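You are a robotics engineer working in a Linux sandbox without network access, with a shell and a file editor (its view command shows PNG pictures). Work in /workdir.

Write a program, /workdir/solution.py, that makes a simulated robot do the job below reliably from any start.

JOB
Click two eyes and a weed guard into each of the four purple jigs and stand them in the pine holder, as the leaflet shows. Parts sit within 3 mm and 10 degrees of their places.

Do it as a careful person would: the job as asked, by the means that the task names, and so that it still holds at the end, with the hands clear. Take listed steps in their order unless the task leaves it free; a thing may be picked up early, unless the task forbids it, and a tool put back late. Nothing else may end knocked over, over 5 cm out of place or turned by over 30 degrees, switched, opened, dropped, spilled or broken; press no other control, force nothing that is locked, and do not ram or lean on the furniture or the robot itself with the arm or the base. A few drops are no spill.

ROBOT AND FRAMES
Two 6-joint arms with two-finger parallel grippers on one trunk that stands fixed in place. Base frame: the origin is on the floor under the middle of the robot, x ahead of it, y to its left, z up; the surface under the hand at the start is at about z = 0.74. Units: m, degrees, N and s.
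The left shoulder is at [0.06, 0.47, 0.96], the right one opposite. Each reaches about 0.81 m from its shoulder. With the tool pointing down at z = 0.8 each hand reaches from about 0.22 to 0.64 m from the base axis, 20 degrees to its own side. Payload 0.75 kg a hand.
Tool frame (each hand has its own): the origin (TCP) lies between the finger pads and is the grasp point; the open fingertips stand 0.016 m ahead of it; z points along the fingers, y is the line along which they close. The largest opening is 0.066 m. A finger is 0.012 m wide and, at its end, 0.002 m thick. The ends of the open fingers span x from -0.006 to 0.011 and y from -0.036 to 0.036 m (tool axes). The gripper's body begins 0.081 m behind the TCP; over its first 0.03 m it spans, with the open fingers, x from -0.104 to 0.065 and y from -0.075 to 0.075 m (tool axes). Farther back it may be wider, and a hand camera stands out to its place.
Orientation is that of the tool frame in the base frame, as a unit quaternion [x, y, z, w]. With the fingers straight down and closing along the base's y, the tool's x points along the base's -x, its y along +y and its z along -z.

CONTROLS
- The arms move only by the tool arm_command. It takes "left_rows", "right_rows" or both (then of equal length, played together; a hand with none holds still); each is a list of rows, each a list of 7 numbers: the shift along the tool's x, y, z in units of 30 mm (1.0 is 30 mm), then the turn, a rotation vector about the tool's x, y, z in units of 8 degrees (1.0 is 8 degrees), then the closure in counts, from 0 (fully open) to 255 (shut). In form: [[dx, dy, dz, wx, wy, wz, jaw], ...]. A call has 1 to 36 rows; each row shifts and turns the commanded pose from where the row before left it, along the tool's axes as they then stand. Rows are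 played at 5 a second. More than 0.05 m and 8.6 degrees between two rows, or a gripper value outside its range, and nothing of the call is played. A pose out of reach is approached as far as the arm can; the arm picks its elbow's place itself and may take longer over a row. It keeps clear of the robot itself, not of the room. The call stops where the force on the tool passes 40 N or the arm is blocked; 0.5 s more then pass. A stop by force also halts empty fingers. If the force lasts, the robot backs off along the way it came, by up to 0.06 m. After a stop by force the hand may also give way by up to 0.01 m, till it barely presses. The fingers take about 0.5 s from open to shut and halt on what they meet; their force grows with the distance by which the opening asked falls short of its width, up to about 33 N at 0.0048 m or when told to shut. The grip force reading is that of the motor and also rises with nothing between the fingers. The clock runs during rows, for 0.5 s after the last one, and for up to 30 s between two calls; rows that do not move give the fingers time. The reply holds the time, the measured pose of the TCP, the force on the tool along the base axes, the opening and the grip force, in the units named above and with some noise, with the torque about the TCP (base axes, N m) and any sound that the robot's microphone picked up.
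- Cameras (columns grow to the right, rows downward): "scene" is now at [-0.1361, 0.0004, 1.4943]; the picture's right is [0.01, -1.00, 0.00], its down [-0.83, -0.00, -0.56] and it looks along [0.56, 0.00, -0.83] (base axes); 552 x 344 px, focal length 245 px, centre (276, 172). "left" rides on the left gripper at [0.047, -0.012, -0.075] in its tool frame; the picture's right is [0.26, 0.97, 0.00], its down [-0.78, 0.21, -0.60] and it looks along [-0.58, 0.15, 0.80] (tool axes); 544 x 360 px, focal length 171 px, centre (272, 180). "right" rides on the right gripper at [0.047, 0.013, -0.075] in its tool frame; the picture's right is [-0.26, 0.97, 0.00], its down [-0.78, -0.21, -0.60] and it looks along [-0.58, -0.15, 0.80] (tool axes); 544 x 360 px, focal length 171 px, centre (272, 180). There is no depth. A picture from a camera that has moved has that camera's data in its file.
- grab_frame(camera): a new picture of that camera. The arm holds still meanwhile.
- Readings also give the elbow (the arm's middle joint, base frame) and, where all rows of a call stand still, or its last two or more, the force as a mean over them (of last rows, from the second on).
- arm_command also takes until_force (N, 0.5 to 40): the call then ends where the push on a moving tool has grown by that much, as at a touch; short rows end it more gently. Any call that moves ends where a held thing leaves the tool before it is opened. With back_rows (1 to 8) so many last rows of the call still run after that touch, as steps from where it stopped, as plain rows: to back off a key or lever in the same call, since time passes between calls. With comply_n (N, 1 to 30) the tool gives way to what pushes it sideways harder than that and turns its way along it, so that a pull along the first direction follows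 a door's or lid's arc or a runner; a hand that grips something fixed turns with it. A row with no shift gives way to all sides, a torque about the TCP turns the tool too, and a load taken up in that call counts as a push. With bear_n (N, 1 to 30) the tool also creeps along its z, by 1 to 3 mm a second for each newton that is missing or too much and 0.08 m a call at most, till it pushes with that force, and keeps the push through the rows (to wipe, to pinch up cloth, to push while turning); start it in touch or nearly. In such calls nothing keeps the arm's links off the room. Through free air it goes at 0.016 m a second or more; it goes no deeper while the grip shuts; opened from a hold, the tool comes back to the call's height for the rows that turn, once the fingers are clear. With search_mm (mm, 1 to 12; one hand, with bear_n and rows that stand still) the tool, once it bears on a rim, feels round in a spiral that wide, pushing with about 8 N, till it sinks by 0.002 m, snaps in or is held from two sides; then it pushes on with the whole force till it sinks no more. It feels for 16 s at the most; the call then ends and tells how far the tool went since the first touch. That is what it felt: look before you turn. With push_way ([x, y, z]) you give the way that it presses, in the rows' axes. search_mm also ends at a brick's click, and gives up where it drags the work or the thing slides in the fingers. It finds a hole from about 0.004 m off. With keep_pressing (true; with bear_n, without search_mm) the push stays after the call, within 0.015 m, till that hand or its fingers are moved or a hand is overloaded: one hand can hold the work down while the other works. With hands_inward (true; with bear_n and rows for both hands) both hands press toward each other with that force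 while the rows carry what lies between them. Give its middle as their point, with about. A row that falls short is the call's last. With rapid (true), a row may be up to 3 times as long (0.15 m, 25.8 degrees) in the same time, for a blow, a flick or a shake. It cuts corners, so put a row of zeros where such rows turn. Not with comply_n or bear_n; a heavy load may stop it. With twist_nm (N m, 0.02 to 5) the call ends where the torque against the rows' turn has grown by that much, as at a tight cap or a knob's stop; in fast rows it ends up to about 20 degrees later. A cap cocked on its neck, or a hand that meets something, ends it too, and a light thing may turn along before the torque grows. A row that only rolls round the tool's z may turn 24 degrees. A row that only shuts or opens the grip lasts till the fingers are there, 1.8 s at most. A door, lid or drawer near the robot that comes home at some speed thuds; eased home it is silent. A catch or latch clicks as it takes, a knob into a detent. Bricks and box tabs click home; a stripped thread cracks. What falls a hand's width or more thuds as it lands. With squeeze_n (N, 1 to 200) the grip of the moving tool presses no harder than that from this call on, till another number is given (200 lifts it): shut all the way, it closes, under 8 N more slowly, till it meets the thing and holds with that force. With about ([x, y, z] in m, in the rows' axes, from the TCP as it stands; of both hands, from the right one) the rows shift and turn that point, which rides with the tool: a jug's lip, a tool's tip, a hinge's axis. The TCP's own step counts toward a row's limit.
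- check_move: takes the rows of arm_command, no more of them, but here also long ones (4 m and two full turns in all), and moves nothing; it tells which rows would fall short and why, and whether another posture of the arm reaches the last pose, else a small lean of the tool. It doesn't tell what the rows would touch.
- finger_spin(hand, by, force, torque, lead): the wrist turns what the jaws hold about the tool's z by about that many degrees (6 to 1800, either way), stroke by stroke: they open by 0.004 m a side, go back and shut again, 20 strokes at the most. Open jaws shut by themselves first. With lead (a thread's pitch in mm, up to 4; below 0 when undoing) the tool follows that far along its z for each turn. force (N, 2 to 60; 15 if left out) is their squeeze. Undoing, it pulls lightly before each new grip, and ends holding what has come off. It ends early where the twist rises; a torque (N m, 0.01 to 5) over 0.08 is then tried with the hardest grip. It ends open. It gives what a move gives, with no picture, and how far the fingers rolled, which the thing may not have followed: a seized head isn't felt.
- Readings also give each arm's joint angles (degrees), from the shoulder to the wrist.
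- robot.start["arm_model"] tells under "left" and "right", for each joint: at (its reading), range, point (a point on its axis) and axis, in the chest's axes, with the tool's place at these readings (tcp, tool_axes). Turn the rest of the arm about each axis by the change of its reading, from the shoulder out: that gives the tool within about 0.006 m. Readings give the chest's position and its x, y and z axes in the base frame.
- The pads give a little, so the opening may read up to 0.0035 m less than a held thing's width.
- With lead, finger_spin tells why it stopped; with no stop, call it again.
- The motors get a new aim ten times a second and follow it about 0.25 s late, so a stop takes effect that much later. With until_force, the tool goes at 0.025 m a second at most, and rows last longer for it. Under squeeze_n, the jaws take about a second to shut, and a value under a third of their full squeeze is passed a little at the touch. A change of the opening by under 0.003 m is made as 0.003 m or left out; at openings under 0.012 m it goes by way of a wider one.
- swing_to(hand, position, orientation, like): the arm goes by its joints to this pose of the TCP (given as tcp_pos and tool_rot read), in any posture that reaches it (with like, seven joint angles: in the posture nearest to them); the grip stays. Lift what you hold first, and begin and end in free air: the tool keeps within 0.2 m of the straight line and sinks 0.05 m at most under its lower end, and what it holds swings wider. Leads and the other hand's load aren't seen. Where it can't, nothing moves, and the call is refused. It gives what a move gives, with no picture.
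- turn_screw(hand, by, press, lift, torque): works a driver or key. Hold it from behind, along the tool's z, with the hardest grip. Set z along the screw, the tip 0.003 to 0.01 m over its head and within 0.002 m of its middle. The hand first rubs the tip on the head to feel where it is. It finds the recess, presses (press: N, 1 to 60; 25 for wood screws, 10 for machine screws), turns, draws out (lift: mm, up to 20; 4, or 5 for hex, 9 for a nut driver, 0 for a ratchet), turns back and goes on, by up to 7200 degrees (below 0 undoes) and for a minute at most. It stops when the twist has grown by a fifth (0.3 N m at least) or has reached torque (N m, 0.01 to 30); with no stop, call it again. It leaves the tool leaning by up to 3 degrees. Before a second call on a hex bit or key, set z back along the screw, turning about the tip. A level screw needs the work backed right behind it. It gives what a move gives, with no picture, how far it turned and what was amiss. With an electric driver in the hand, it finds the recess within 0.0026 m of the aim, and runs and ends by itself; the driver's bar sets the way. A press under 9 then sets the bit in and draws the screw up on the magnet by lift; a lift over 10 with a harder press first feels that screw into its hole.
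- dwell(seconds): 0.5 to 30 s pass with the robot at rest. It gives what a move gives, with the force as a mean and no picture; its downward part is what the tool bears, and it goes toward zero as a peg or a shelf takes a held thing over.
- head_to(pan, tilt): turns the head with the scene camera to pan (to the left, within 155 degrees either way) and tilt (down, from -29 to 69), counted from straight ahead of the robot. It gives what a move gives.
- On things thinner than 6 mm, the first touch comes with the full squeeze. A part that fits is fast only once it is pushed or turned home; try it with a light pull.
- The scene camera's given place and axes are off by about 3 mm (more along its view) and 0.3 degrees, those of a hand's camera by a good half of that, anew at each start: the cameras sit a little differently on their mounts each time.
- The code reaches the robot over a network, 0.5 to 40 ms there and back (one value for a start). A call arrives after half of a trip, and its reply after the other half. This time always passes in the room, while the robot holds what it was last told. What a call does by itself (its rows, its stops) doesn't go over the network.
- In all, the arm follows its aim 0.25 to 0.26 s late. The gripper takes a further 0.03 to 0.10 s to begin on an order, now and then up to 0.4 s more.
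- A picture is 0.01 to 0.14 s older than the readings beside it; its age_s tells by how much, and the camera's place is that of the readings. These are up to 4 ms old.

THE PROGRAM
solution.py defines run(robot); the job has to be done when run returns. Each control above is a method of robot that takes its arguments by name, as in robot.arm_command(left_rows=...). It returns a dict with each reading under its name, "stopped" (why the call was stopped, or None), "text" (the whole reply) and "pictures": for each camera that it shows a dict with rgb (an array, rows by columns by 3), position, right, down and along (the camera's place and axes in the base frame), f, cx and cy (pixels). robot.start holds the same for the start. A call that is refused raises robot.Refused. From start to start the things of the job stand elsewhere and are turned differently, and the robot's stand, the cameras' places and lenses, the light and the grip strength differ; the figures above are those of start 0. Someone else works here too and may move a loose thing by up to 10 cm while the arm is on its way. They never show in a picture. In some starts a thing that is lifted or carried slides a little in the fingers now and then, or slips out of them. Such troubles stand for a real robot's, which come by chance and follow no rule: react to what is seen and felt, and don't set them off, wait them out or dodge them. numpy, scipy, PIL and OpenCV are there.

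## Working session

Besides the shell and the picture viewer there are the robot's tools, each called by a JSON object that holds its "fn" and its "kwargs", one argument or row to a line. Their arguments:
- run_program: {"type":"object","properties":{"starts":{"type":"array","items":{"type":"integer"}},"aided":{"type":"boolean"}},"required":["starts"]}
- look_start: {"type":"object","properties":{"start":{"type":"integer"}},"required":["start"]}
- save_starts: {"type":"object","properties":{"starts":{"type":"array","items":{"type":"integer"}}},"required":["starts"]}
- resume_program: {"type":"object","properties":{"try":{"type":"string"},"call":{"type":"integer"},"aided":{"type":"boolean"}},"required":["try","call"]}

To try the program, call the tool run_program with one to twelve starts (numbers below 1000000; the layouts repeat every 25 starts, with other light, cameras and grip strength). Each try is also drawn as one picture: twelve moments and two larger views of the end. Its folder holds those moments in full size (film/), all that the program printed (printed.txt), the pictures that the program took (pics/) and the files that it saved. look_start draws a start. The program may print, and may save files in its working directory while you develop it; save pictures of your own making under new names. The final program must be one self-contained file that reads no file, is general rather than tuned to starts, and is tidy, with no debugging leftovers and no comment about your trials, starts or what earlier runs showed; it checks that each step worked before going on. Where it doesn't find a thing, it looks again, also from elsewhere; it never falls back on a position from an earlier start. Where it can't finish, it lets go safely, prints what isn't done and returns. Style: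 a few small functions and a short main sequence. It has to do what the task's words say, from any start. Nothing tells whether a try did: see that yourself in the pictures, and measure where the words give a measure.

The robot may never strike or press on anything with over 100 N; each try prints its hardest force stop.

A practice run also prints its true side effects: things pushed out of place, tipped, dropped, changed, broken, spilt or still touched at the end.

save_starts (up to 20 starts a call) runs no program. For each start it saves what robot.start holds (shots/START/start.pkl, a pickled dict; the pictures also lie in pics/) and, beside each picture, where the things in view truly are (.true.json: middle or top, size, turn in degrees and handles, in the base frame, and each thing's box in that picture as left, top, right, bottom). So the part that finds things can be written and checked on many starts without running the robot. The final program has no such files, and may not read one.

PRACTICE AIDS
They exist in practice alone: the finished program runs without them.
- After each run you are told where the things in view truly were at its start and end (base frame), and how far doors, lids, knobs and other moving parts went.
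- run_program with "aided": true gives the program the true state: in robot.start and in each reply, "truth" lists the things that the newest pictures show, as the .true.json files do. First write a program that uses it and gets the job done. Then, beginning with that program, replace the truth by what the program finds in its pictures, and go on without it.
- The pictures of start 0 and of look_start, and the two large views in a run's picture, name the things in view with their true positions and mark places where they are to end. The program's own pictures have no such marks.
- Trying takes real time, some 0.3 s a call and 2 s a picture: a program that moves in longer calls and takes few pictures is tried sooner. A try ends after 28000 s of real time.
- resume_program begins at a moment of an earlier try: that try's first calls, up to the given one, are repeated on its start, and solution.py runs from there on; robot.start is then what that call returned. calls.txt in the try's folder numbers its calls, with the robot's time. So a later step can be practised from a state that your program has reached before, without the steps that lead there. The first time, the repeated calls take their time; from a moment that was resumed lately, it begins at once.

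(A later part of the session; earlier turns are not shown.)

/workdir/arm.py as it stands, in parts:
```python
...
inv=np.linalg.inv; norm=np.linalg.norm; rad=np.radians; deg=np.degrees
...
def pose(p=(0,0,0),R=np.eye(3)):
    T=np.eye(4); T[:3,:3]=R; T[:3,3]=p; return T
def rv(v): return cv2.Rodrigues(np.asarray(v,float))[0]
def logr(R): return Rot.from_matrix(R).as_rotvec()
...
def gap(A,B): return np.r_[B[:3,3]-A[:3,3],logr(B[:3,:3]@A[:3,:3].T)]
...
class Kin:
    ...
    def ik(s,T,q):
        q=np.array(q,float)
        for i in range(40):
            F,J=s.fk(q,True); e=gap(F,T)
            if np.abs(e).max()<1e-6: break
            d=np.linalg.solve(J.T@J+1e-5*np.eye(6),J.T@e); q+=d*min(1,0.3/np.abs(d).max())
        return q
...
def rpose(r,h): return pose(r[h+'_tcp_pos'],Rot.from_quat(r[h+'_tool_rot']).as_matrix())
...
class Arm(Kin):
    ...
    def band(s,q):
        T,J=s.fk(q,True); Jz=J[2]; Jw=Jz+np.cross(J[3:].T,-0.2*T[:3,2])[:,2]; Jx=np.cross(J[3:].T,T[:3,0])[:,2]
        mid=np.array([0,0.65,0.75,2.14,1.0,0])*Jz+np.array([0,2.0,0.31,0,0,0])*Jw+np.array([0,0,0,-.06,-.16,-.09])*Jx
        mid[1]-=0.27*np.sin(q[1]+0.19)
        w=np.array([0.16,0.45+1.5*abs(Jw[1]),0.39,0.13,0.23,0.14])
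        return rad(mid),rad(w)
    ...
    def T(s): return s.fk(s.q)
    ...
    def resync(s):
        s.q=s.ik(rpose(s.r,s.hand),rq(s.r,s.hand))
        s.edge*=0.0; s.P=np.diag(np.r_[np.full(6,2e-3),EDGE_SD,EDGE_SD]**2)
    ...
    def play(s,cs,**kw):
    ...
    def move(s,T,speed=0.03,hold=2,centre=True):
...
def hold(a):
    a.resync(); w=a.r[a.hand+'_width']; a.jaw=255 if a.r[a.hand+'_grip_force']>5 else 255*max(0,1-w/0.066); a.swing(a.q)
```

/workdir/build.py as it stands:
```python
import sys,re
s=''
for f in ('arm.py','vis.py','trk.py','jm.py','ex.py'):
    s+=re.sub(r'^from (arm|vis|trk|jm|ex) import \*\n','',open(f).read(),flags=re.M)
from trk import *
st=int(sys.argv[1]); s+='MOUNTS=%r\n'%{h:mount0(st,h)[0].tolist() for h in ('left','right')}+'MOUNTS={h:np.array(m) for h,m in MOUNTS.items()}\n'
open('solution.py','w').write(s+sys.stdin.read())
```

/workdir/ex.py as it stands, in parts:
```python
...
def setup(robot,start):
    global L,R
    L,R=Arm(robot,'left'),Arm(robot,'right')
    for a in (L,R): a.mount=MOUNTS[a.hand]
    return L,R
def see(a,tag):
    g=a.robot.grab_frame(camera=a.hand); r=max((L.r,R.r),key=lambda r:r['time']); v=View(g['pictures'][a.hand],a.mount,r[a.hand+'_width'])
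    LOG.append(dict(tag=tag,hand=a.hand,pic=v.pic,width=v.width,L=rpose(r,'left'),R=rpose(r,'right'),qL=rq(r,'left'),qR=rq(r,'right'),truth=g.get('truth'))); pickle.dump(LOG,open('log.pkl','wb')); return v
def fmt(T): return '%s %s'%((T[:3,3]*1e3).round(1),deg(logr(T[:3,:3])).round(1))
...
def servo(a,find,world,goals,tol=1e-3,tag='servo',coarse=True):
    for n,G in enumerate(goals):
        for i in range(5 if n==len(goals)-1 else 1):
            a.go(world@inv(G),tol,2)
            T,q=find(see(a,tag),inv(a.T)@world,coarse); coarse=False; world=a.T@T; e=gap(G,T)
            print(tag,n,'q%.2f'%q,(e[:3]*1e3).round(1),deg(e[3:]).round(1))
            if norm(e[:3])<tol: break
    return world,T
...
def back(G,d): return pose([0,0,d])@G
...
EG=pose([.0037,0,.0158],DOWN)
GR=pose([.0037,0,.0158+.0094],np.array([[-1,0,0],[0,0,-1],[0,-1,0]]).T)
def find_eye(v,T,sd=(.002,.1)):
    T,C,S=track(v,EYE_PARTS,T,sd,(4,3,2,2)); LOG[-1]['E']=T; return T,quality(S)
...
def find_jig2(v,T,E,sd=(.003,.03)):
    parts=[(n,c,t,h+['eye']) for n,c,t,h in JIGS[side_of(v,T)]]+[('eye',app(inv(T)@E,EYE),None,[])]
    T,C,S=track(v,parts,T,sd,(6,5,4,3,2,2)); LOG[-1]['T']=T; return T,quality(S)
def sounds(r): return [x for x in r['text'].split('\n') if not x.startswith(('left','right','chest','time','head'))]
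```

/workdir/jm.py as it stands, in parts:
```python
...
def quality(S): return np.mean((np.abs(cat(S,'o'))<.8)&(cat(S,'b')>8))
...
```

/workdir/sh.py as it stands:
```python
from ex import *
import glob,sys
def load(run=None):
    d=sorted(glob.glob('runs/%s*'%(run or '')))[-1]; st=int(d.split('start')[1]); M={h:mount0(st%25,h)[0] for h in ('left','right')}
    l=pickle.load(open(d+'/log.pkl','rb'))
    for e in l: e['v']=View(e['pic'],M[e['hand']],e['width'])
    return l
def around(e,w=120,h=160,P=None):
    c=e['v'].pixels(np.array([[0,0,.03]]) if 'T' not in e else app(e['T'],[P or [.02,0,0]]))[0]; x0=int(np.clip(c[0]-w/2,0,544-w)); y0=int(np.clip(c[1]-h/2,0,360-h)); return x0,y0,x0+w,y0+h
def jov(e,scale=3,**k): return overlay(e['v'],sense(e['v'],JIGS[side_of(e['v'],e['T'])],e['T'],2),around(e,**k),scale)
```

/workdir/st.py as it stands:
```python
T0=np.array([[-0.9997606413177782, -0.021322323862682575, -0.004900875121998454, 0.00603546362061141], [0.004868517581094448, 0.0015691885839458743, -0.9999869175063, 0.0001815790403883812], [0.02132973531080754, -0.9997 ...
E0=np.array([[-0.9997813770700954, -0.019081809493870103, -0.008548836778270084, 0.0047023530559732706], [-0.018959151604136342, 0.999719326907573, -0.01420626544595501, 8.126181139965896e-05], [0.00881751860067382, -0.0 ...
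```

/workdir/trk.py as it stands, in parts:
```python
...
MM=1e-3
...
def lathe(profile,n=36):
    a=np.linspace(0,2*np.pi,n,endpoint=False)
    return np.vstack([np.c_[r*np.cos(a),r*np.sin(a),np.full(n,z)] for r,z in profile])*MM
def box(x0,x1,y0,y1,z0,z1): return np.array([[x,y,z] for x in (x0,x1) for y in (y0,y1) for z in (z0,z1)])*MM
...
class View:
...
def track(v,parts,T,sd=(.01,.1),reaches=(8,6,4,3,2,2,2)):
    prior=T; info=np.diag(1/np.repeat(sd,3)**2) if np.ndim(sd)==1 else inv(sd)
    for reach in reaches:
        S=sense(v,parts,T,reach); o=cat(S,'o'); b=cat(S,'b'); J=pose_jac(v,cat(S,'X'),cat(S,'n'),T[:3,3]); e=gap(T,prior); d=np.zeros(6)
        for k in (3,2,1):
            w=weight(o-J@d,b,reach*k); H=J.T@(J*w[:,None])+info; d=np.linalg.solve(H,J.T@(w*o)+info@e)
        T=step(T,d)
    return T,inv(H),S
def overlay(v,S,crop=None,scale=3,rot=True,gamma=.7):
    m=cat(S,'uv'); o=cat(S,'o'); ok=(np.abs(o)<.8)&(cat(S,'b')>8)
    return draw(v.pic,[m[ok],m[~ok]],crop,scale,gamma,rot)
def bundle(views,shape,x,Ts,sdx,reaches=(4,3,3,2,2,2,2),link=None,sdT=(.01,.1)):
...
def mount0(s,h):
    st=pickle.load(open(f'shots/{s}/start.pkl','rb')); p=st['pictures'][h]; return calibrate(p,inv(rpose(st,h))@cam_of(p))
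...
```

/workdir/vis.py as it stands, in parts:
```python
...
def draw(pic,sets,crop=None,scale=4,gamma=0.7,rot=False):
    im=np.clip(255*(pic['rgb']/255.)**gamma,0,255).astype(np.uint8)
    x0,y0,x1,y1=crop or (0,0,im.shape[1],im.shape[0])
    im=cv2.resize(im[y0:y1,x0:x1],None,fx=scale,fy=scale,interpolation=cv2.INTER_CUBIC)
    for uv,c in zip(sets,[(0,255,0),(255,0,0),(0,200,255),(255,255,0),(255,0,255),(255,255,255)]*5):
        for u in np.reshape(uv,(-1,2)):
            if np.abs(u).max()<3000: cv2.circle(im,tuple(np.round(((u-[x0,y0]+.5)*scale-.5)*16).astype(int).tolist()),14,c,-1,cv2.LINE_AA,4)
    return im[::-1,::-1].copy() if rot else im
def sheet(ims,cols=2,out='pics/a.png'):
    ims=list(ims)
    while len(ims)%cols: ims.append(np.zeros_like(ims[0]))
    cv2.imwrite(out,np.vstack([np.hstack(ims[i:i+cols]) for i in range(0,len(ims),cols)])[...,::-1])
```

```bash
cd /workdir; head -24 runs/021_start0/printed.txt | cut -c1-200; python -c "
from sh import *
l=load()
n=len(l)
sheet([jov(l[i],4,w=90,h=120,P=[.008,0,0]) for i in (n-27,n-25,n-23,n-21,n-18,n-14,n-10,n-6,n-3)]+[draw(l[-2]['pic'],[],(220,110,310,230),4,.7,True)],5)"
```

```text
in 0 q0.85 [0.3 0.1 0.7] [-0.2 -0.2  0. ]
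in 0 q0.85 [ 0.2 -0.6 -0.2] [-0.1  0.2  0.2]
1 R [-0.3   0.42  2.25] L [ 0.1 -0.   0. ] rel [-1.8 -5.8  0.9] [ 0.1 -0.2 -0.2] eye [-0.2 -0.3 -1.9] [-0.4 -0.  -1.1] F [-4.4, -5.9, 4.5] [0.0, 1.3, -1.0] [] 
2 R [-0.51  0.27  3.23] L [ 0.1 -0.   0. ] rel [-1.7 -5.1  0.8] [-0.4 -0.2  0. ] eye [ 0.1 -0.3 -2.8] [ 1.4  0.9 -1.4] F [-5.4, -6.3, 5.0] [0.3, -0.1, -1.6] [] 
3 R [ 0.18 -0.39  6.18] L [ 0.2 -0.4 -0.2] rel [-1.2 -3.5  0.1] [-0.1 -0.2  0.5] eye [ 0.2 -0.5 -2.9] [-0.3  0.1 -2.2] F [-5.9, -6.3, 4.0] [1.0, 0.7, -1.5] [] 
4 R [ 0.16 -0.63  7.96] L [ 0.2 -0.4 -0.2] rel [-1.3 -1.  -0.2] [-0.  -0.2  0.3] eye [-0.2 -0.2 -2.2] [ 1.   1.  -2.5] F [-4.7, -5.5, 3.7] [0.1, -0.1, -1.8] [] 
5 R [0.06 0.49 9.32] L [ 0.29 -1.7  -0.8 ] rel [-1.4 -0.7  0.1] [-0.2 -0.1  0.3] eye [-0.2 -0.3 -2.2] [-0.5  0.  -2.7] F [-5.3, -8.1, 4.3] [-1.0, 2.8, -0.8] [] 
6 R [ 0.37  1.72 10.1 ] L [ 0.09 -3.   -1.61] rel [-1.7  0.7 -0.1] [-0.3 -0.3 -0.5] eye [-0.7 -0.1 -1.1] [ 0.   0.5 -5.3] F [-6.0, -9.6, 3.6] [-0.2, 2.8, -2.3] [] 
7 R [-0.45  3.21 11.41] L [-0.01 -4.59 -3.01] rel [-1.7 -0.1  0. ] [-1.  -0.3 -0.1] eye [-0.7 -0.1 -1.1] [ 1.3  1.4 -6.6] F [-6.6, -11.0, 4.9] [2.1, 4.3, -2.1] [] 
8 R [-0.76  4.22 13.46] L [-0.12 -5.59 -3.61] rel [-1.5  0.6 -0.1] [-1.5  0.2  0. ] eye [-1.   0.1 -0.2] [ 1.9  0.3 -6.1] F [-7.0, -12.4, 4.9] [2.0, 6.1, -1.3] ['heard: snap'] 
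9 R [-0.75  5.38 14.63] L [-0.52 -6.99 -4.52] rel [-1.7  1.3 -0.1] [-1.7  0.2 -0.5] eye [-0.9 -0.3 -0.8] [-1.4  1.5 -7.5] F [-7.7, -14.8, 4.5] [1.4, 7.4, -1.6] [] 
10 R [-1.17  6.81 15.83] L [-0.62 -8.79 -5.92] rel [-1.3 -0.1  0.1] [-2.7  0.3  0.1] eye [-0.7  0.1 -1. ] [ 2.8  0.7 -7.3] F [-7.5, -15.7, 5.9] [4.2, 8.4, -2.7] [] 
11 R [-1.56  7.94 16.99] L [-0.83 -9.88 -6.82] rel [-1.3 -0.1  0.2] [-3.1  0.5 -0.1] eye [-0.8 -0.1 -0.8] [ 0.9  0.7 -7. ] F [-8.5, -17.8, 3.3] [3.2, 9.4, -2.1] [] 
12 R [-1.74  8.94 17.73] L [ -0.83 -11.08  -7.72] rel [-1.4  0.2  0.1] [-2.9  0.4 -0.3] eye [-0.6 -0.4 -1.6] [-1.1  2.1 -7.1] F [-7.7, -19.6, 4.6] [3.6, 11.2, -1.9] [] 
13 R [-1.98  9.28 18.78] L [ -1.13 -11.68  -8.43] rel [-1.6  0.5  0.1] [-3.1  0.6 -0.6] eye [-0.6 -0.2 -1.3] [ 0.5  1.  -7.5] F [-6.9, -20.1, 4.8] [-0.3, 13.8, -2.1] [] 
14 R [-2.22 11.   20.13] L [ -1.53 -13.27  -9.53] rel [-1.4  0.3  0.1] [-2.9  0.6 -0.5] eye [-1.  -0.3 -0.5] [-0.7  1.  -7.3] F [-6.8, -23.8, 3.5] [4.3, 13.2, -2.1] [] 
15 R [-2.44 12.5  21.64] L [ -1.54 -15.07 -10.93] rel [-1.5  0.4  0.1] [-3.   0.6 -0.7] eye [-1.1 -0.2 -0.4] [-1.1  1.5 -8.2] F [-8.5, -24.7, 3.5] [4.1, 15.0, -2.4] [] 
16 R [-2.67 12.51 22.95] L [ -1.44 -15.67 -11.43] rel [-1.7  1.6  0.1] [-2.6  0.7 -0.5] eye [-1.  -0.2  0. ] [-1.4  0.7 -8. ] F [-7.9, -25.4, 5.1] [4.2, 15.9, -1.4] [] 
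17 R [-3.01 14.19 24.59] L [ -1.94 -17.17 -12.94] rel [-1.7  2.4 -0. ] [-2.2  0.6 -0.1] eye [-1.2 -0.   0.3] [ 0.3  1.2 -6.4] F [-8.2, -27.9, 4.7] [3.1, 17.7, -2.2] [] 
18 R [-2.94 14.52 25.14] L [ -2.14 -17.66 -13.34] rel [-1.3  1.   0.1] [-3.   0.7  0.9] eye [-1.1 -0.   0.2] [ 0.1  1.  -6.2] F [-6.8, -26.7, 4.8] [4.0, 17.2, -1.1] [] 
19 R [-3.34 15.53 27.2 ] L [ -2.15 -18.96 -14.24] rel [-1.3  1.3  0.1] [-2.5  0.7  0.8] eye [-1.1  0.   0. ] [ 0.9  1.3 -6.2] F [-8.3, -29.4, 5.1] [4.4, 20.0, -2.6] [] 
20 R [-3.69 17.3  28.85] L [ -2.35 -20.76 -15.35] rel [-1.7  2.5  0.2] [-3.1  0.8  0. ] eye [-1.5 -0.1  0.8] [-2.3  2.4 -6.2] F [-9.1, -30.4, 4.8] [3.4, 23.3, -1.7] [] 
21 R [-3.98 18.34 30.  ] L [ -2.65 -22.06 -16.75] rel [-1.4  1.6  0.2] [-3.2  0.8  0.4] eye [-1.4  0.   0.7] [-1.2  0.9 -5.3] F [-8.2, -33.1, 5.6] [3.9, 24.0, -1.6] [] 
22 R [-4.46 19.31 30.83] L [ -2.86 -22.95 -17.35] rel [-1.2  0.5  0.4] [-3.7  0.8  1.1] eye [-1.  -0.1 -0. ] [-1.6  1.  -4.7] F [-8.8, -34.6, 5.6] [3.2, 24.8, -2.6] [] 
```

View /workdir/pics/a.png

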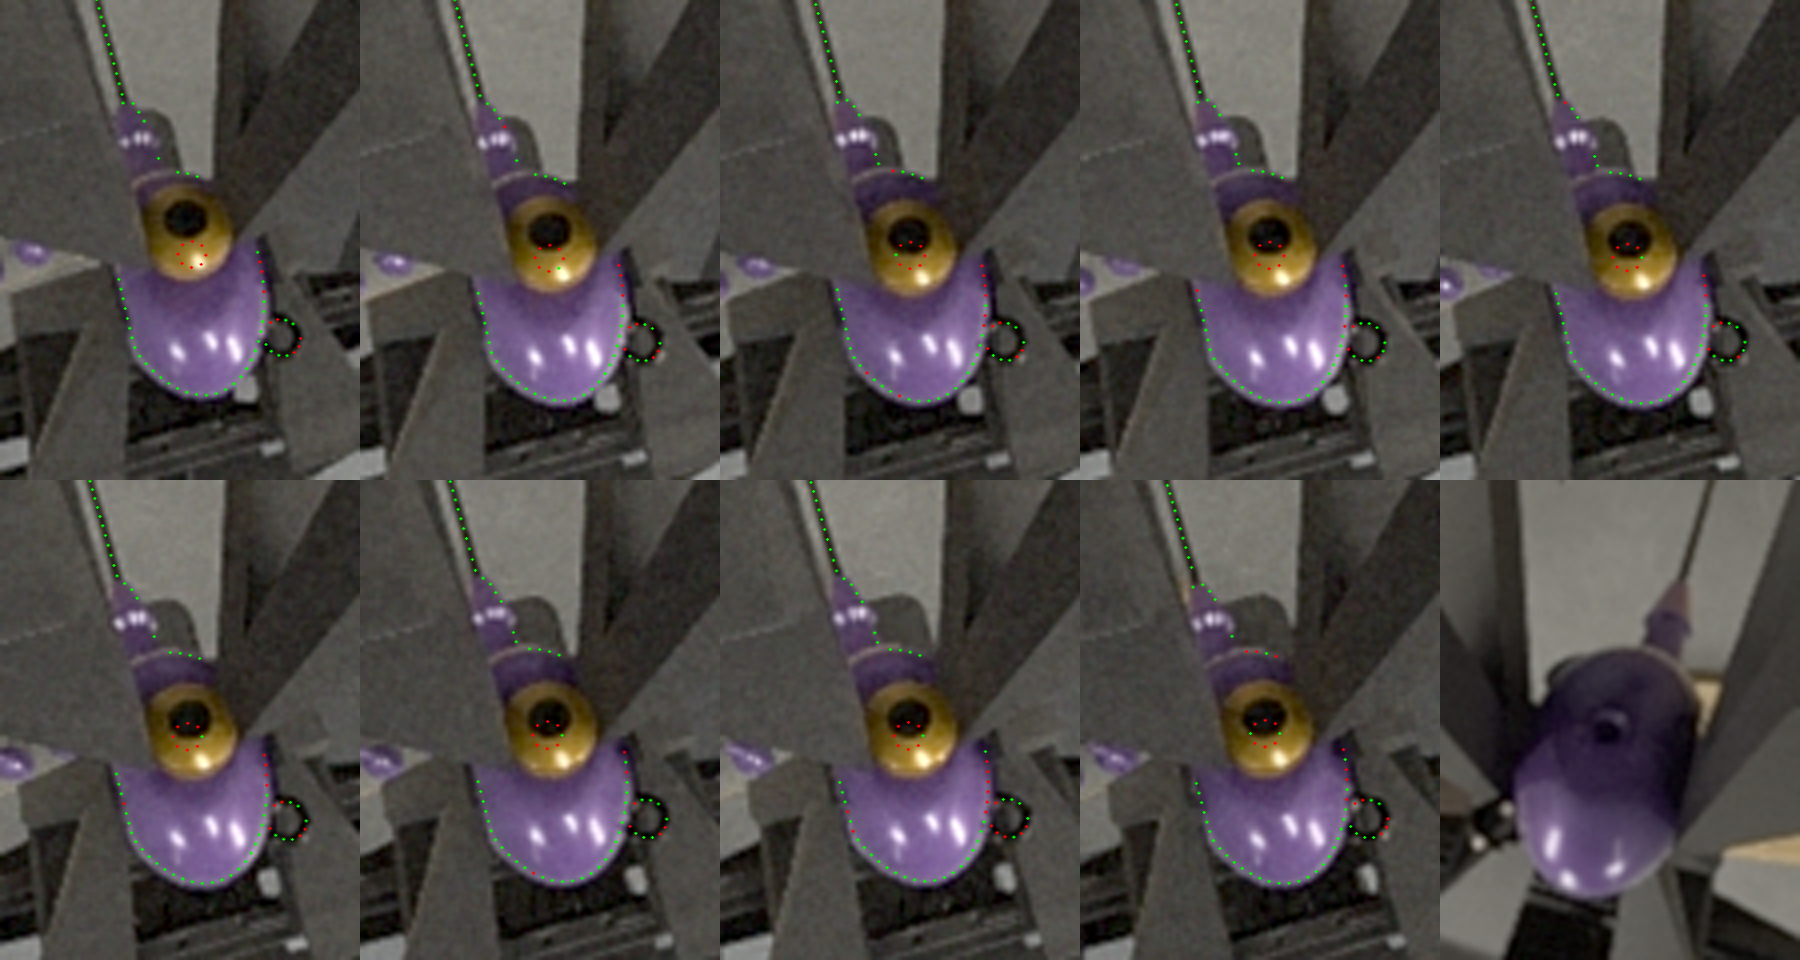

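```bash
cd /workdir; cat > exp4.py <<'E'
def run(robot):
    L,R=setup(robot,0); hold(L); hold(R); E=E0; T=T0; G0=pose([.0037+.0013,0,.0158+.0094],GR[:3,:3])
    def find(v,T,c): return find_jig2(v,T,E)
    import io,contextlib
    for off in ((0,1),(0,-1.5),(1.5,0),(-1.5,0),(0,2),(2,0),(0,-2.5),(-2.5,0),(2.2,2.2),(0,3.5),(-3.5,0)):
        G=pose(np.r_[off,0]*MM)@G0
        with contextlib.redirect_stdout(io.StringIO()): Jw,T=servo(R,find,R.T@T,[back(G,.009)],tol=.6e-3,tag='in')
        e0=gap(G0,T)[:3]*1e3; A=R.T; L0=rpose(R.r,'left'); out=[]
        for k in (4,7,10):
            q=R.ik(A@pose([0,0,k*MM]),R.q); mid,w=R.band(q); d=R.ik(A@pose([0,0,.01]),R.q)-R.ik(A,R.q)
            R.play([q+mid+w*np.sign(d)*(np.abs(d)>1e-3)]*3); r=R.r
            Tp=inv(rpose(r,'right'))@rpose(r,'left')@inv(L0)@Jw
            v=see(R,'push'); E,qe=find_eye(v,E0); T,qj=find_jig2(v,Tp,E)
            out.append('%s %s F%.0f'%(gap(G0,Tp)[:3]*1e3,gap(G0,T)[:3]*1e3,-r['right_ft_force'][1]))
        print(off,e0,' | '.join(out),deg(logr((inv(EG)@E)[:3,:3])).round(),sounds(r))
        if 'snap' in r['text']: break
        R.resync(); R.move(R.T@pose([0,0,-.010])); T=inv(R.T)@Jw; T,q=find_jig2(see(R,'back'),T,E)
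    see(R,'end')
E
cat st.py exp4.py | python build.py 0
```

```text
(no output)
```

{"fn": "resume_program", "kwargs": {
  "try": "020_start0",
  "call": 79
}}

```text
start 0: the program ran to its end; ended at 276 s after 242 calls; force stops 0; side effects: wj jig1 is still touched; wj eye a4 is still touched; picture: runs/022_start0/film.png
truly, at the start (base frame, m): pine jig holder middle [0.471, -0.002, 0.756], turned -11.0 degrees; musky jig middle [0.408, 0.306, 0.764], turned -68.0 degrees; musky jig middle [0.45, 0.317, 0.764], turned -73.0 degrees; musky jig middle [0.495, 0.339, 0.764], turned -66.0 degrees; musky jig middle [0.537, 0.349, 0.764], turned -71.0 degrees; stem eye middle [0.425, -0.233, 0.763], turned -78.0 degrees; stem eye middle [0.479, -0.221, 0.763], turned -78.0 degrees; stem eye middle [0.434, -0.272, 0.763], turned -78.0 degrees; stem eye middle [0.488, -0.26, 0.763], turned -78.0 degrees; long weed guard middle [0.556, -0.244, 0.785], turned -78.0 degrees; stem eye middle [0.442, -0.311, 0.763], turned -78.0 degrees; stem eye middle [0.496, -0.3, 0.763], turned -78.0 degrees; long weed guard middle [0.565, -0.287, 0.785], turned -78.0 degrees; stem eye middle [0.451, -0.35, 0.763], turned -78.0 degrees; stem eye middle [0.505, -0.339, 0.763], turned -78.0 degrees; long weed guard middle [0.574, -0.33, 0.785], turned -78.0 degrees
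truly, at the end (base frame, m): pine jig holder middle [0.471, -0.002, 0.756], turned -11.0 degrees; musky jig middle [0.338, -0.015, 0.902], turned 8.0 degrees; musky jig middle [0.45, 0.317, 0.764], turned -73.0 degrees; musky jig middle [0.495, 0.339, 0.764], turned -66.0 degrees; musky jig middle [0.537, 0.349, 0.764], turned -71.0 degrees; long weed guard middle [0.555, -0.245, 0.785], turned -78.0 degrees; long weed guard middle [0.564, -0.288, 0.785], turned -78.0 degrees; stem eye middle [0.352, -0.04, 0.938], turned 176.0 degrees; long weed guard middle [0.573, -0.331, 0.785], turned -78.0 degrees; eye and guard board middle [0.501, -0.279, 0.752], turned -78.0 degrees; jig board middle [0.464, 0.328, 0.747], turned -70.0 degrees; jig leaflet middle [0.758, 0.078, 0.873], turned -90.0 degrees
(0, 1) [0.4  1.07 7.56] [-0.57  1.87  3.65] [-0.6   1.6   4.61] F5 | [0.34 0.85 0.8 ] [0.06 0.54 2.09] F6 | [ 0.54  1.1  -0.57] [0.6  0.35 0.14] F8 [ 1. -0. -2.] []
(0, -1.5) [ 0.09 -1.79  9.02] [-0.67 -2.31  5.47] [-0.85 -2.79  6.64] F5 | [-0.91 -2.59  4.43] [-1.01 -2.94  5.94] F9 | [-0.75 -2.4   4.35] [-0.69 -2.92  4.88] F12 [ 1.  4. -1.] []
(1.5, 0) [ 0.52 -2.09  6.21] [-0.28 -1.39  4.34] [-0.35 -1.77  5.25] F10 | [-0.36 -1.4   4.83] [-0.28 -1.72  4.78] F12 | [-0.23 -1.28  4.52] [-0.36 -1.87  5.04] F16 [ 1.  3. -1.] []
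(-1.5, 0) [-1.6  -0.69  7.36] [-2.29 -1.03  4.59] [-2.69 -1.03  5.06] F9 | [-2.27 -1.25  4.65] [-2.87 -1.32  5.77] F12 | [-2.49 -1.46  5.01] [-2.79 -1.26  5.31] F15 [-2.  3. -1.] []
(0, 2) [-0.36  2.16  8.95] [-0.23  0.35  4.15] [-0.4  -0.02  5.28] F6 | [0.31 1.11 1.24] [0.13 0.35 2.79] F7 | [0.11 1.37 0.02] [0.06 0.38 1.51] F8 [2. 4. 0.] []
(2, 0) [2.51 0.32 8.77] [2.05 1.59 5.68] [2.78 1.72 3.51] F8 | [1.93 1.8  5.98] [2.68 1.63 3.92] F11 | [1.99 1.45 6.16] [2.69 1.49 4.09] F15 [ 1.  3. -0.] []
(0, -2.5) [ 1.29 -2.37  8.27] [ 1.15 -3.57  6.06] [ 1.18 -3.45  5.68] F9 | [ 0.83 -3.41  5.84] [ 1.42 -3.46  5.33] F12 | [ 0.84 -3.72  6.29] [ 1.41 -3.76  5.35] F15 [ 0.  5. -0.] []
(-2.5, 0) [-4.13 -0.6   9.08] [-4.74 -1.96  5.52] [-4.5  -2.68  6.28] F6 | [-4.32 -2.21  5.27] [-4.11 -2.89  5.48] F9 | [-4.26 -2.72  5.29] [-3.93 -3.14  5.05] F12 [ 1.  4. -1.] []
(2.2, 2.2) [-0.64  3.35  8.14] [0.48 2.62 4.97] [0.54 2.3  5.14] F8 | [0.68 2.58 5.18] [0.58 2.13 5.29] F10 | [0.49 2.25 5.54] [0.55 2.01 5.35] F13 [ 1.  6. -1.] []
(0, 3.5) [-0.05  3.62  9.37] [0.42 2.63 5.5 ] [0.09 2.59 5.96] F8 | [0.16 2.75 5.81] [0.32 2.44 5.76] F10 | [0.37 2.43 5.9 ] [0.53 2.25 5.2 ] F13 [-1.  4. -1.] []
(-3.5, 0) [-3.52 -1.83 10.07] [-2.58 -4.26  7.17] [-2.72 -4.41  6.83] F5 | [-2.74 -3.77  6.91] [-2.72 -4.07  6.36] F10 | [-2.81 -3.99  6.86] [-2.44 -4.03  5.5 ] F12 [ 2.  3. -1.] []
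```

```bash
cd /workdir; python -c "
from sh import *
k=pickle.load(open('runs/015_start0/log.pkl','rb'))
sheet([draw(k[i][1],[],None,1.6,.9,False) for i in range(4)],2)"
```

```text
(no output)
```

View /workdir/pics/a.png

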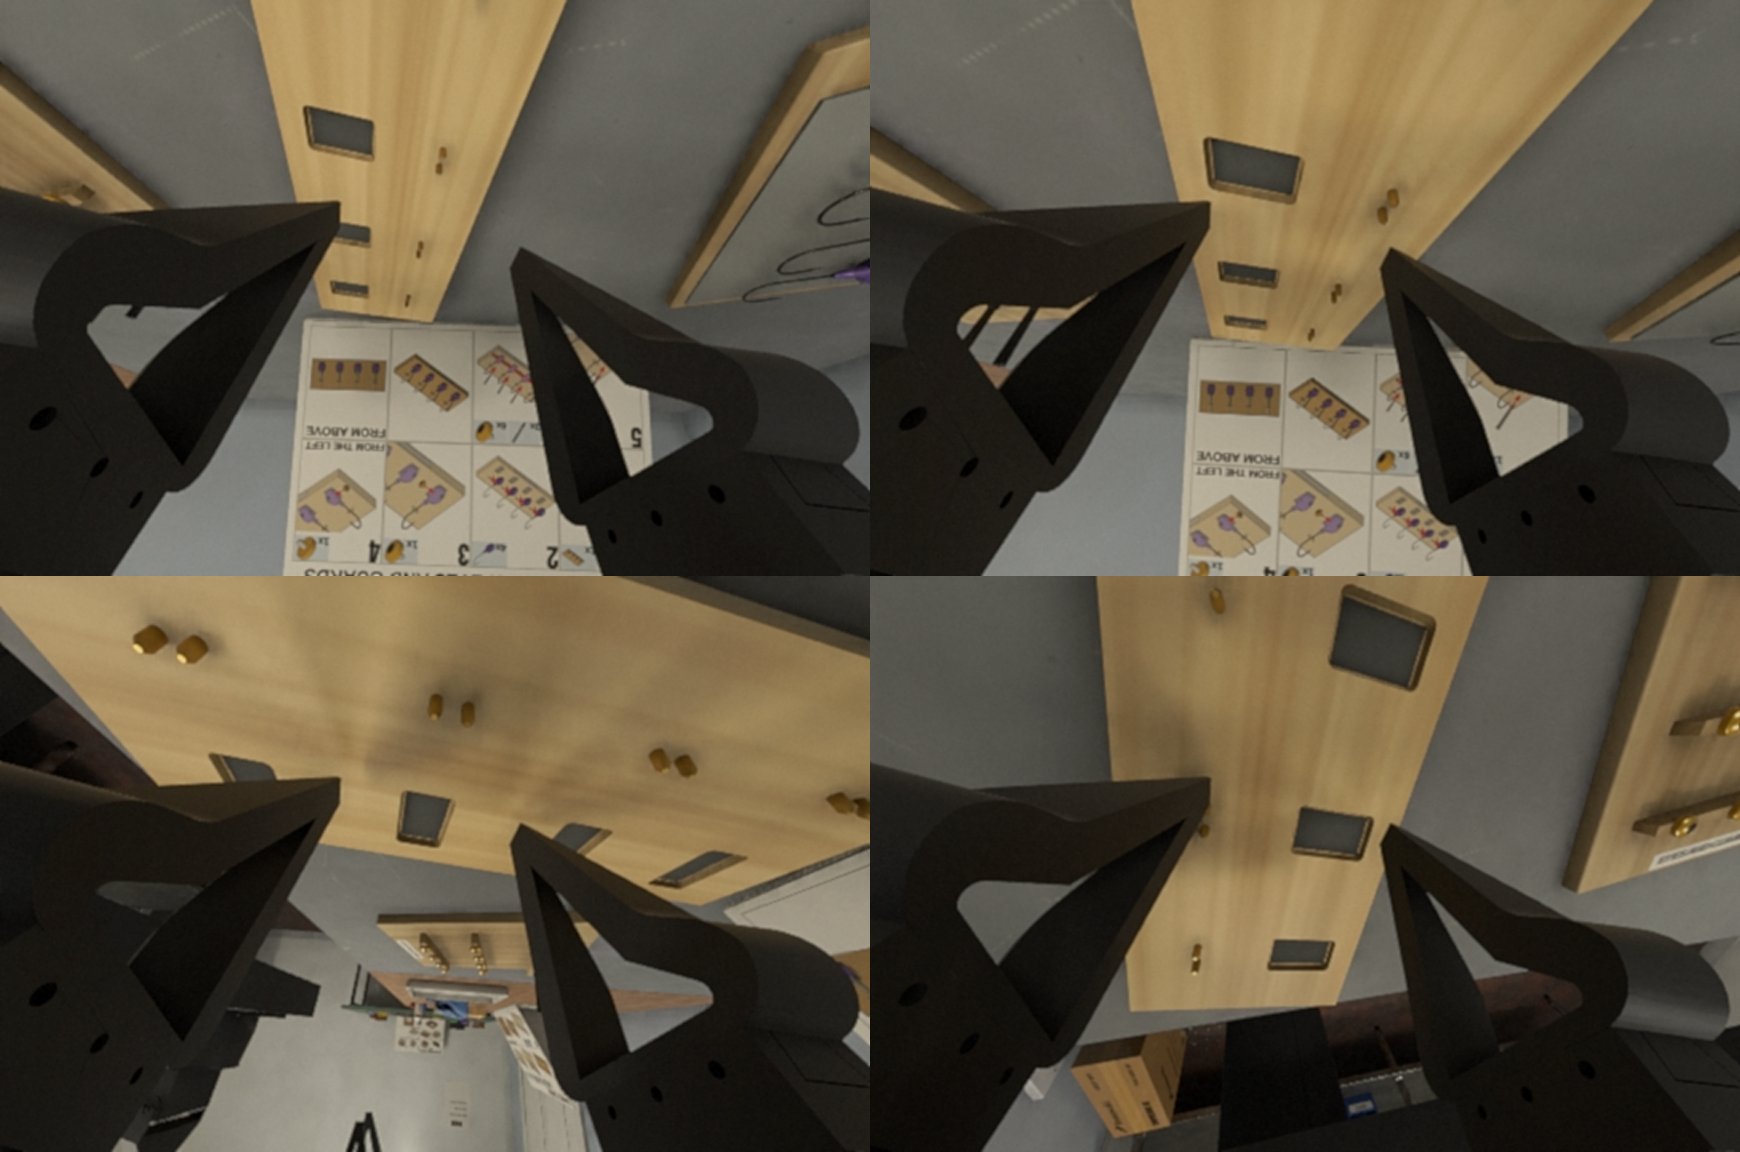

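```bash
cd /workdir; cat > h1.py <<'E'
from sh import *
from scipy.optimize import least_squares
k=pickle.load(open('runs/015_start0/log.pkl','rb')); ML=mount0(0,'left')[0]
V=[View(k[i][1],ML,.066) for i in range(4)]
for s in (0,):
    p=pickle.load(open(f'shots/{s}/start.pkl','rb'))
H=pose([.471,-.002,.765],rv([0,0,rad(-11)]))
def hit(v,T,p,z=0):
    C=inv(T)@v.mount; r=C[:3,:3]@np.r_[(np.array(p)/1.6-[272,180])/171.4,1]; return (C[:3,3]+r*(z-C[2,3])/r[2])*1e3
Ts=[inv(k[i][2])@H for i in range(4)]
for p in ((303,107),(374,121),(374,160),(307,143),(440,162),(318,310),(433,320)): print(hit(V[0],Ts[0],p))
for p in ((1341,586),(1436,619),(1417,691),(1329,667),(1130,1010),(1336,1003)): print(hit(V[3],Ts[3],np.array(p)-[870,576]))
def rrect(x0,x1,y0,y1,z,r=2.):
    return np.array([[x+sx*a,y+sy*b,z] for x,sx in ((x0,1),(x1,-1)) for y,sy in ((y0,1),(y1,-1)) for a,b in ((r,0),(0,r))])*MM
def shape(x,m):
    th,pitch,hw,y0,y1,dep,py,pg,pr,ph,hy=x; c=(inv(Ts[m])@V[m].mount)[:3,3]*1e3; f=c[2]/(c[2]+dep)
    parts=[('block',box(-145,145,-hy,hy,-th,0),'wood',[])]
    for i in range(4):
        xc=(i-1.5)*pitch; lo=np.array([xc-hw,y0]); hi=np.array([xc+hw,y1]); lo=np.maximum(lo,c[:2]+f*(lo-c[:2])); hi=np.minimum(hi,c[:2]+f*(hi-c[:2]))
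        parts.append((f'k{i}',rrect(lo[0],hi[0],lo[1],hi[1],0,1.),'grey',[]))
        for s in (-1,1): parts.append((f'n{i}{s}',lathe([(pr,0),(pr,ph-2),(pr*.5,ph)],12)+np.array([xc+s*pg,py,0])*MM,'hole',[f'n{i}{-s}']))
    return parts
for v in V: v.tint['grey']=-v.tint['wood']
x=np.array([25,70,10,-47,-19,4,17,3,1.5,7,57.5])
for i,v in enumerate(V):
    best=[]
    for dx in (-.012,0,.012):
      for dy in (-.012,0,.012):
        T,C,S=track(v,shape(x,i)[:1]+shape(x,i)[1::3],Ts[i]@pose([dx,dy,0]),(.02,.1),(20,15,10,8,6,4,3)); best.append((quality(S),T))
    q,T=max(best,key=lambda b:b[0]); print(q,fmt(inv(Ts[i])@T)); Ts[i]=T
x,sd,Ts,S=bundle(V,shape,x,Ts,np.array([3,3,3,5,5,2,5,2,1,3,.3]),reaches=(8,8,6,6,5,5,4,4,3,3,2,2))
print(x,sd)
sheet([overlay(v,s,(120,0,424,280),2.6,False,.9) for v,s in zip(V,S)])
E
python h1.py
```

```text
[-44.67 -46.82   0.  ]
[-48.02 -12.36   0.  ]
[-27.97 -10.78   0.  ]
[-27.01 -46.79   0.  ]
[-37.29  24.79   0.  ]
[145.41 -54.07   0.  ]
[122.21  60.96   0.  ]
[44.49 -4.65  0.  ]
[ 47.76 -39.72   0.  ]
[ 26.83 -42.53   0.  ]
[23.99 -7.08  0.  ]
[-149.8    53.96    0.  ]
[-151.3   -67.51    0.  ]
0.8620689655172413 [-4.1  0.6 -0.2] [-2.9  1.5  2.4]
0.8280254777070064 [-3.8  3.6 -1.9] [-3.8  1.8  2.3]
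0.7302631578947368 [ 1.2 11.1  2.8] [-2.6  1.5  2.9]
0.6470588235294118 [-0.5  1.1  1. ] [0.3 1.9 2.6]
res [0.16 0.28 0.28 0.41]
[ 25.    69.56   9.92 -47.03 -10.78   4.09  25.56   4.57   1.9    7.79  57.75] [3.   0.06 0.04 0.11 0.1  0.1  0.1  0.02 0.02 0.11 0.07]
```

View /workdir/pics/a.png

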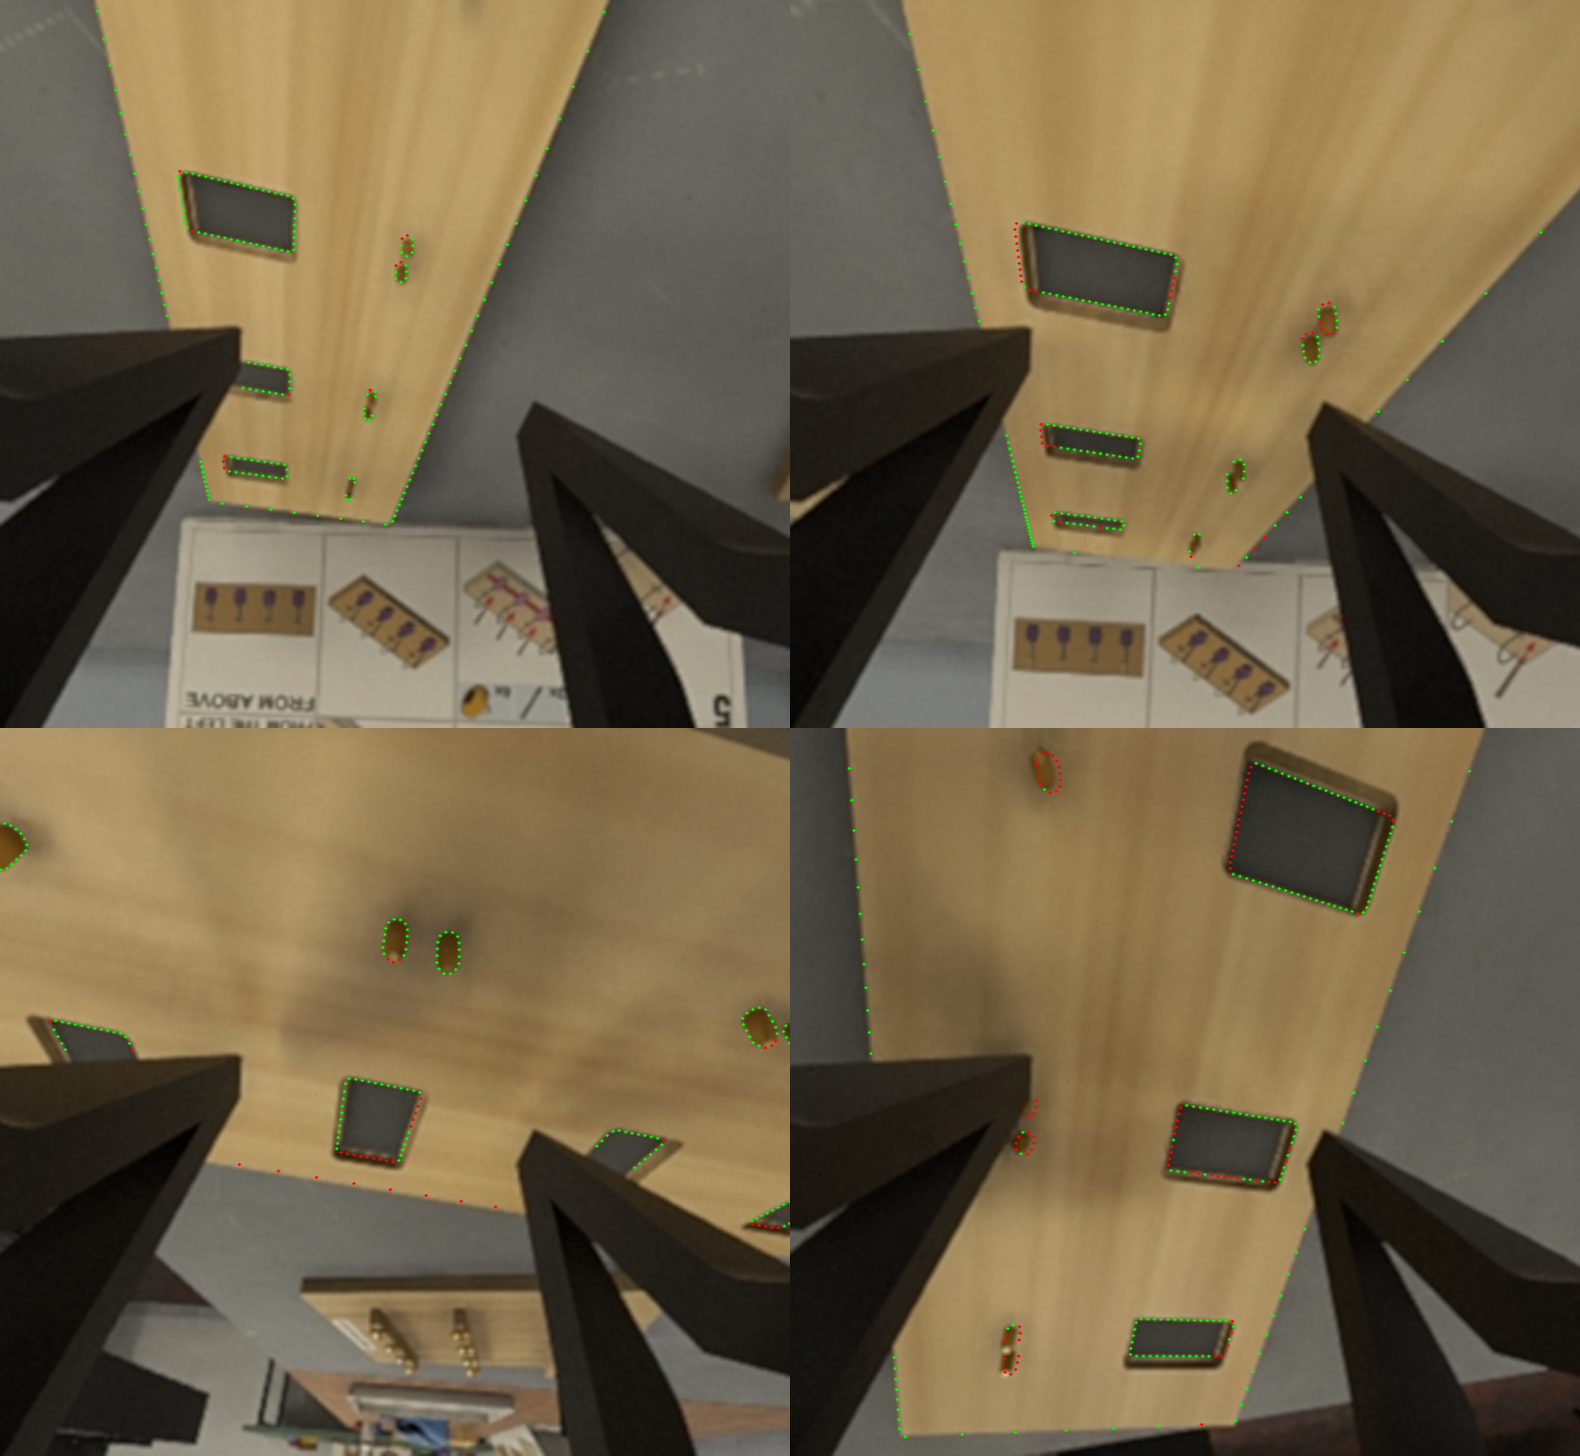

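```bash
cd /workdir; cat >> h1.py <<'E'
def shape2(x,m):
    th,pitch,hw,y0,y1,dep,py,pg,pr,ph,hy=x
    parts=[('block',box(-145,145,-hy,hy,-th,0),'wood',[])]
    for i in range(4):
        xc=(i-1.5)*pitch
        parts.append((f'k{i}',rrect(xc-hw,xc+hw,y0,y1,0,1.5),'hole',[]))
        for s in (-1,1): parts.append((f'n{i}{s}',lathe([(pr,0),(pr,ph-2),(pr*.5,ph)],12)+np.array([xc+s*pg,py,0])*MM,'hole',[f'n{i}{-s}']))
    return parts
x[2]=11;x[3]=-47.5;x[4]=-10.5
x,sd,Ts,S=bundle(V,shape2,x,Ts,np.array([3,3,3,5,5,2,5,2,1,3,.3]),reaches=(3,3,2,2,2,2,1.5,1.5,1.5,1.5))
print(x,sd)
sheet([overlay(v,s,c,5,False,.9) for v,s,c in zip(V,S,((180,55,330,175),(190,75,340,195),(200,60,350,180),(270,0,420,120)))])
E
python h1.py | tail -2
cat > lay2.py <<'E'
import json,glob,numpy as np
np.set_printoptions(linewidth=200,suppress=True,precision=2)
LAY=[]
for s in range(25):
    T=[]
    for f in glob.glob(f'/workdir/shots/{s}/pics/*.true.json'):
        for x in json.load(open(f))['things']:
            if not any(x['name']==y['name'] and x['centre']==y['centre'] for y in T): T.append(x)
    g=lambda n:[x for x in T if n in x['name']]
    h=g('holder')[0]; a=np.radians(h['yaw']); R=np.array([[np.cos(a),-np.sin(a)],[np.sin(a),np.cos(a)]])
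    P=np.array([[x,-29] for x in (-105,-35,35,105)])*1e-3@R.T+h['centre'][:2]
    d=lambda X,y:np.linalg.norm(np.array(X)[:,:2]-[.06,y],axis=1)
    J=[np.array(j['centre'][:2])-.034*np.array([np.cos(np.radians(j['yaw'])),np.sin(np.radians(j['yaw']))]) for j in g('musky')]
    LAY.append(dict(holder=h,P=P,jigs=g('musky'),eyes=g('stem'),guards=g('weed'),all=T))
    if __name__=='__main__': print(s,'yaw %4.0f'%h['yaw'],'L',d(P,.47),'R',d(P,-.47),'eye %d %.2f'%(len(g('stem')),d([e['centre'] for e in g('stem')],-.47).max()),'guard %.2f'%d([e['centre'] for e in g('weed')],-.47).max(),'jig %.2f %.2f'%(d(J,.47).min(),d(J,.47).max()),[x['centre'][:2] for x in g('leaf')])
E
python lay2.py
```

```text
res [0.15 0.16 0.14 0.16]
[ 22.24  69.92  10.9  -44.46  -9.93   4.09  25.91   4.59   1.93   7.68  57.43] [0.96 0.05 0.02 0.06 0.07 2.   0.07 0.02 0.02 0.1  0.06]
0 yaw  -11 L [0.57 0.62 0.67 0.73] R [0.55 0.58 0.62 0.66] eye 8 0.49 guard 0.55 jig 0.36 0.47 []
1 yaw -119 L [0.57 0.58 0.6  0.63] R [0.75 0.68 0.61 0.54] eye 8 0.45 guard 0.51 jig 0.35 0.48 []
2 yaw -179 L [0.56 0.5  0.45 0.4 ] R [0.8  0.76 0.73 0.7 ] eye 8 0.50 guard 0.55 jig 0.29 0.39 []
3 yaw   42 L [0.64 0.63 0.63 0.64] R [0.55 0.62 0.69 0.76] eye 7 0.46 guard 0.54 jig 0.36 0.49 []
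4 yaw   51 L [0.59 0.57 0.57 0.57] R [0.59 0.66 0.73 0.8 ] eye 8 0.54 guard 0.59 jig 0.37 0.50 []Traceback (most recent call last):
  File "/workdir/lay2.py", line 15, in <module>
    if __name__=='__main__': print(s,'yaw %4.0f'%h['yaw'],'L',d(P,.47),'R',d(P,-.47),'eye %d %.2f'%(len(g('stem')),d([e['centre'] for e in g('stem')],-.47).max()),'guard %.2f'%d([e['centre'] for e in g('weed')],-.47).max(),'jig %.2f %.2f'%(d(J,.47).min(),d(J,.47).max()),[x['centre'][:2] for x in g('leaf')])
                                                                                                                   ~^^^^^^^^^^^^^^^^^^^^^^^^^^^^^^^^^^^^^^^
  File "/workdir/lay2.py", line 12, in <lambda>
    d=lambda X,y:np.linalg.norm(np.array(X)[:,:2]-[.06,y],axis=1)
                                ~~~~~~~~~~~^^^^^^
IndexError: too many indices for array: array is 1-dimensional, but 2 were indexed
```

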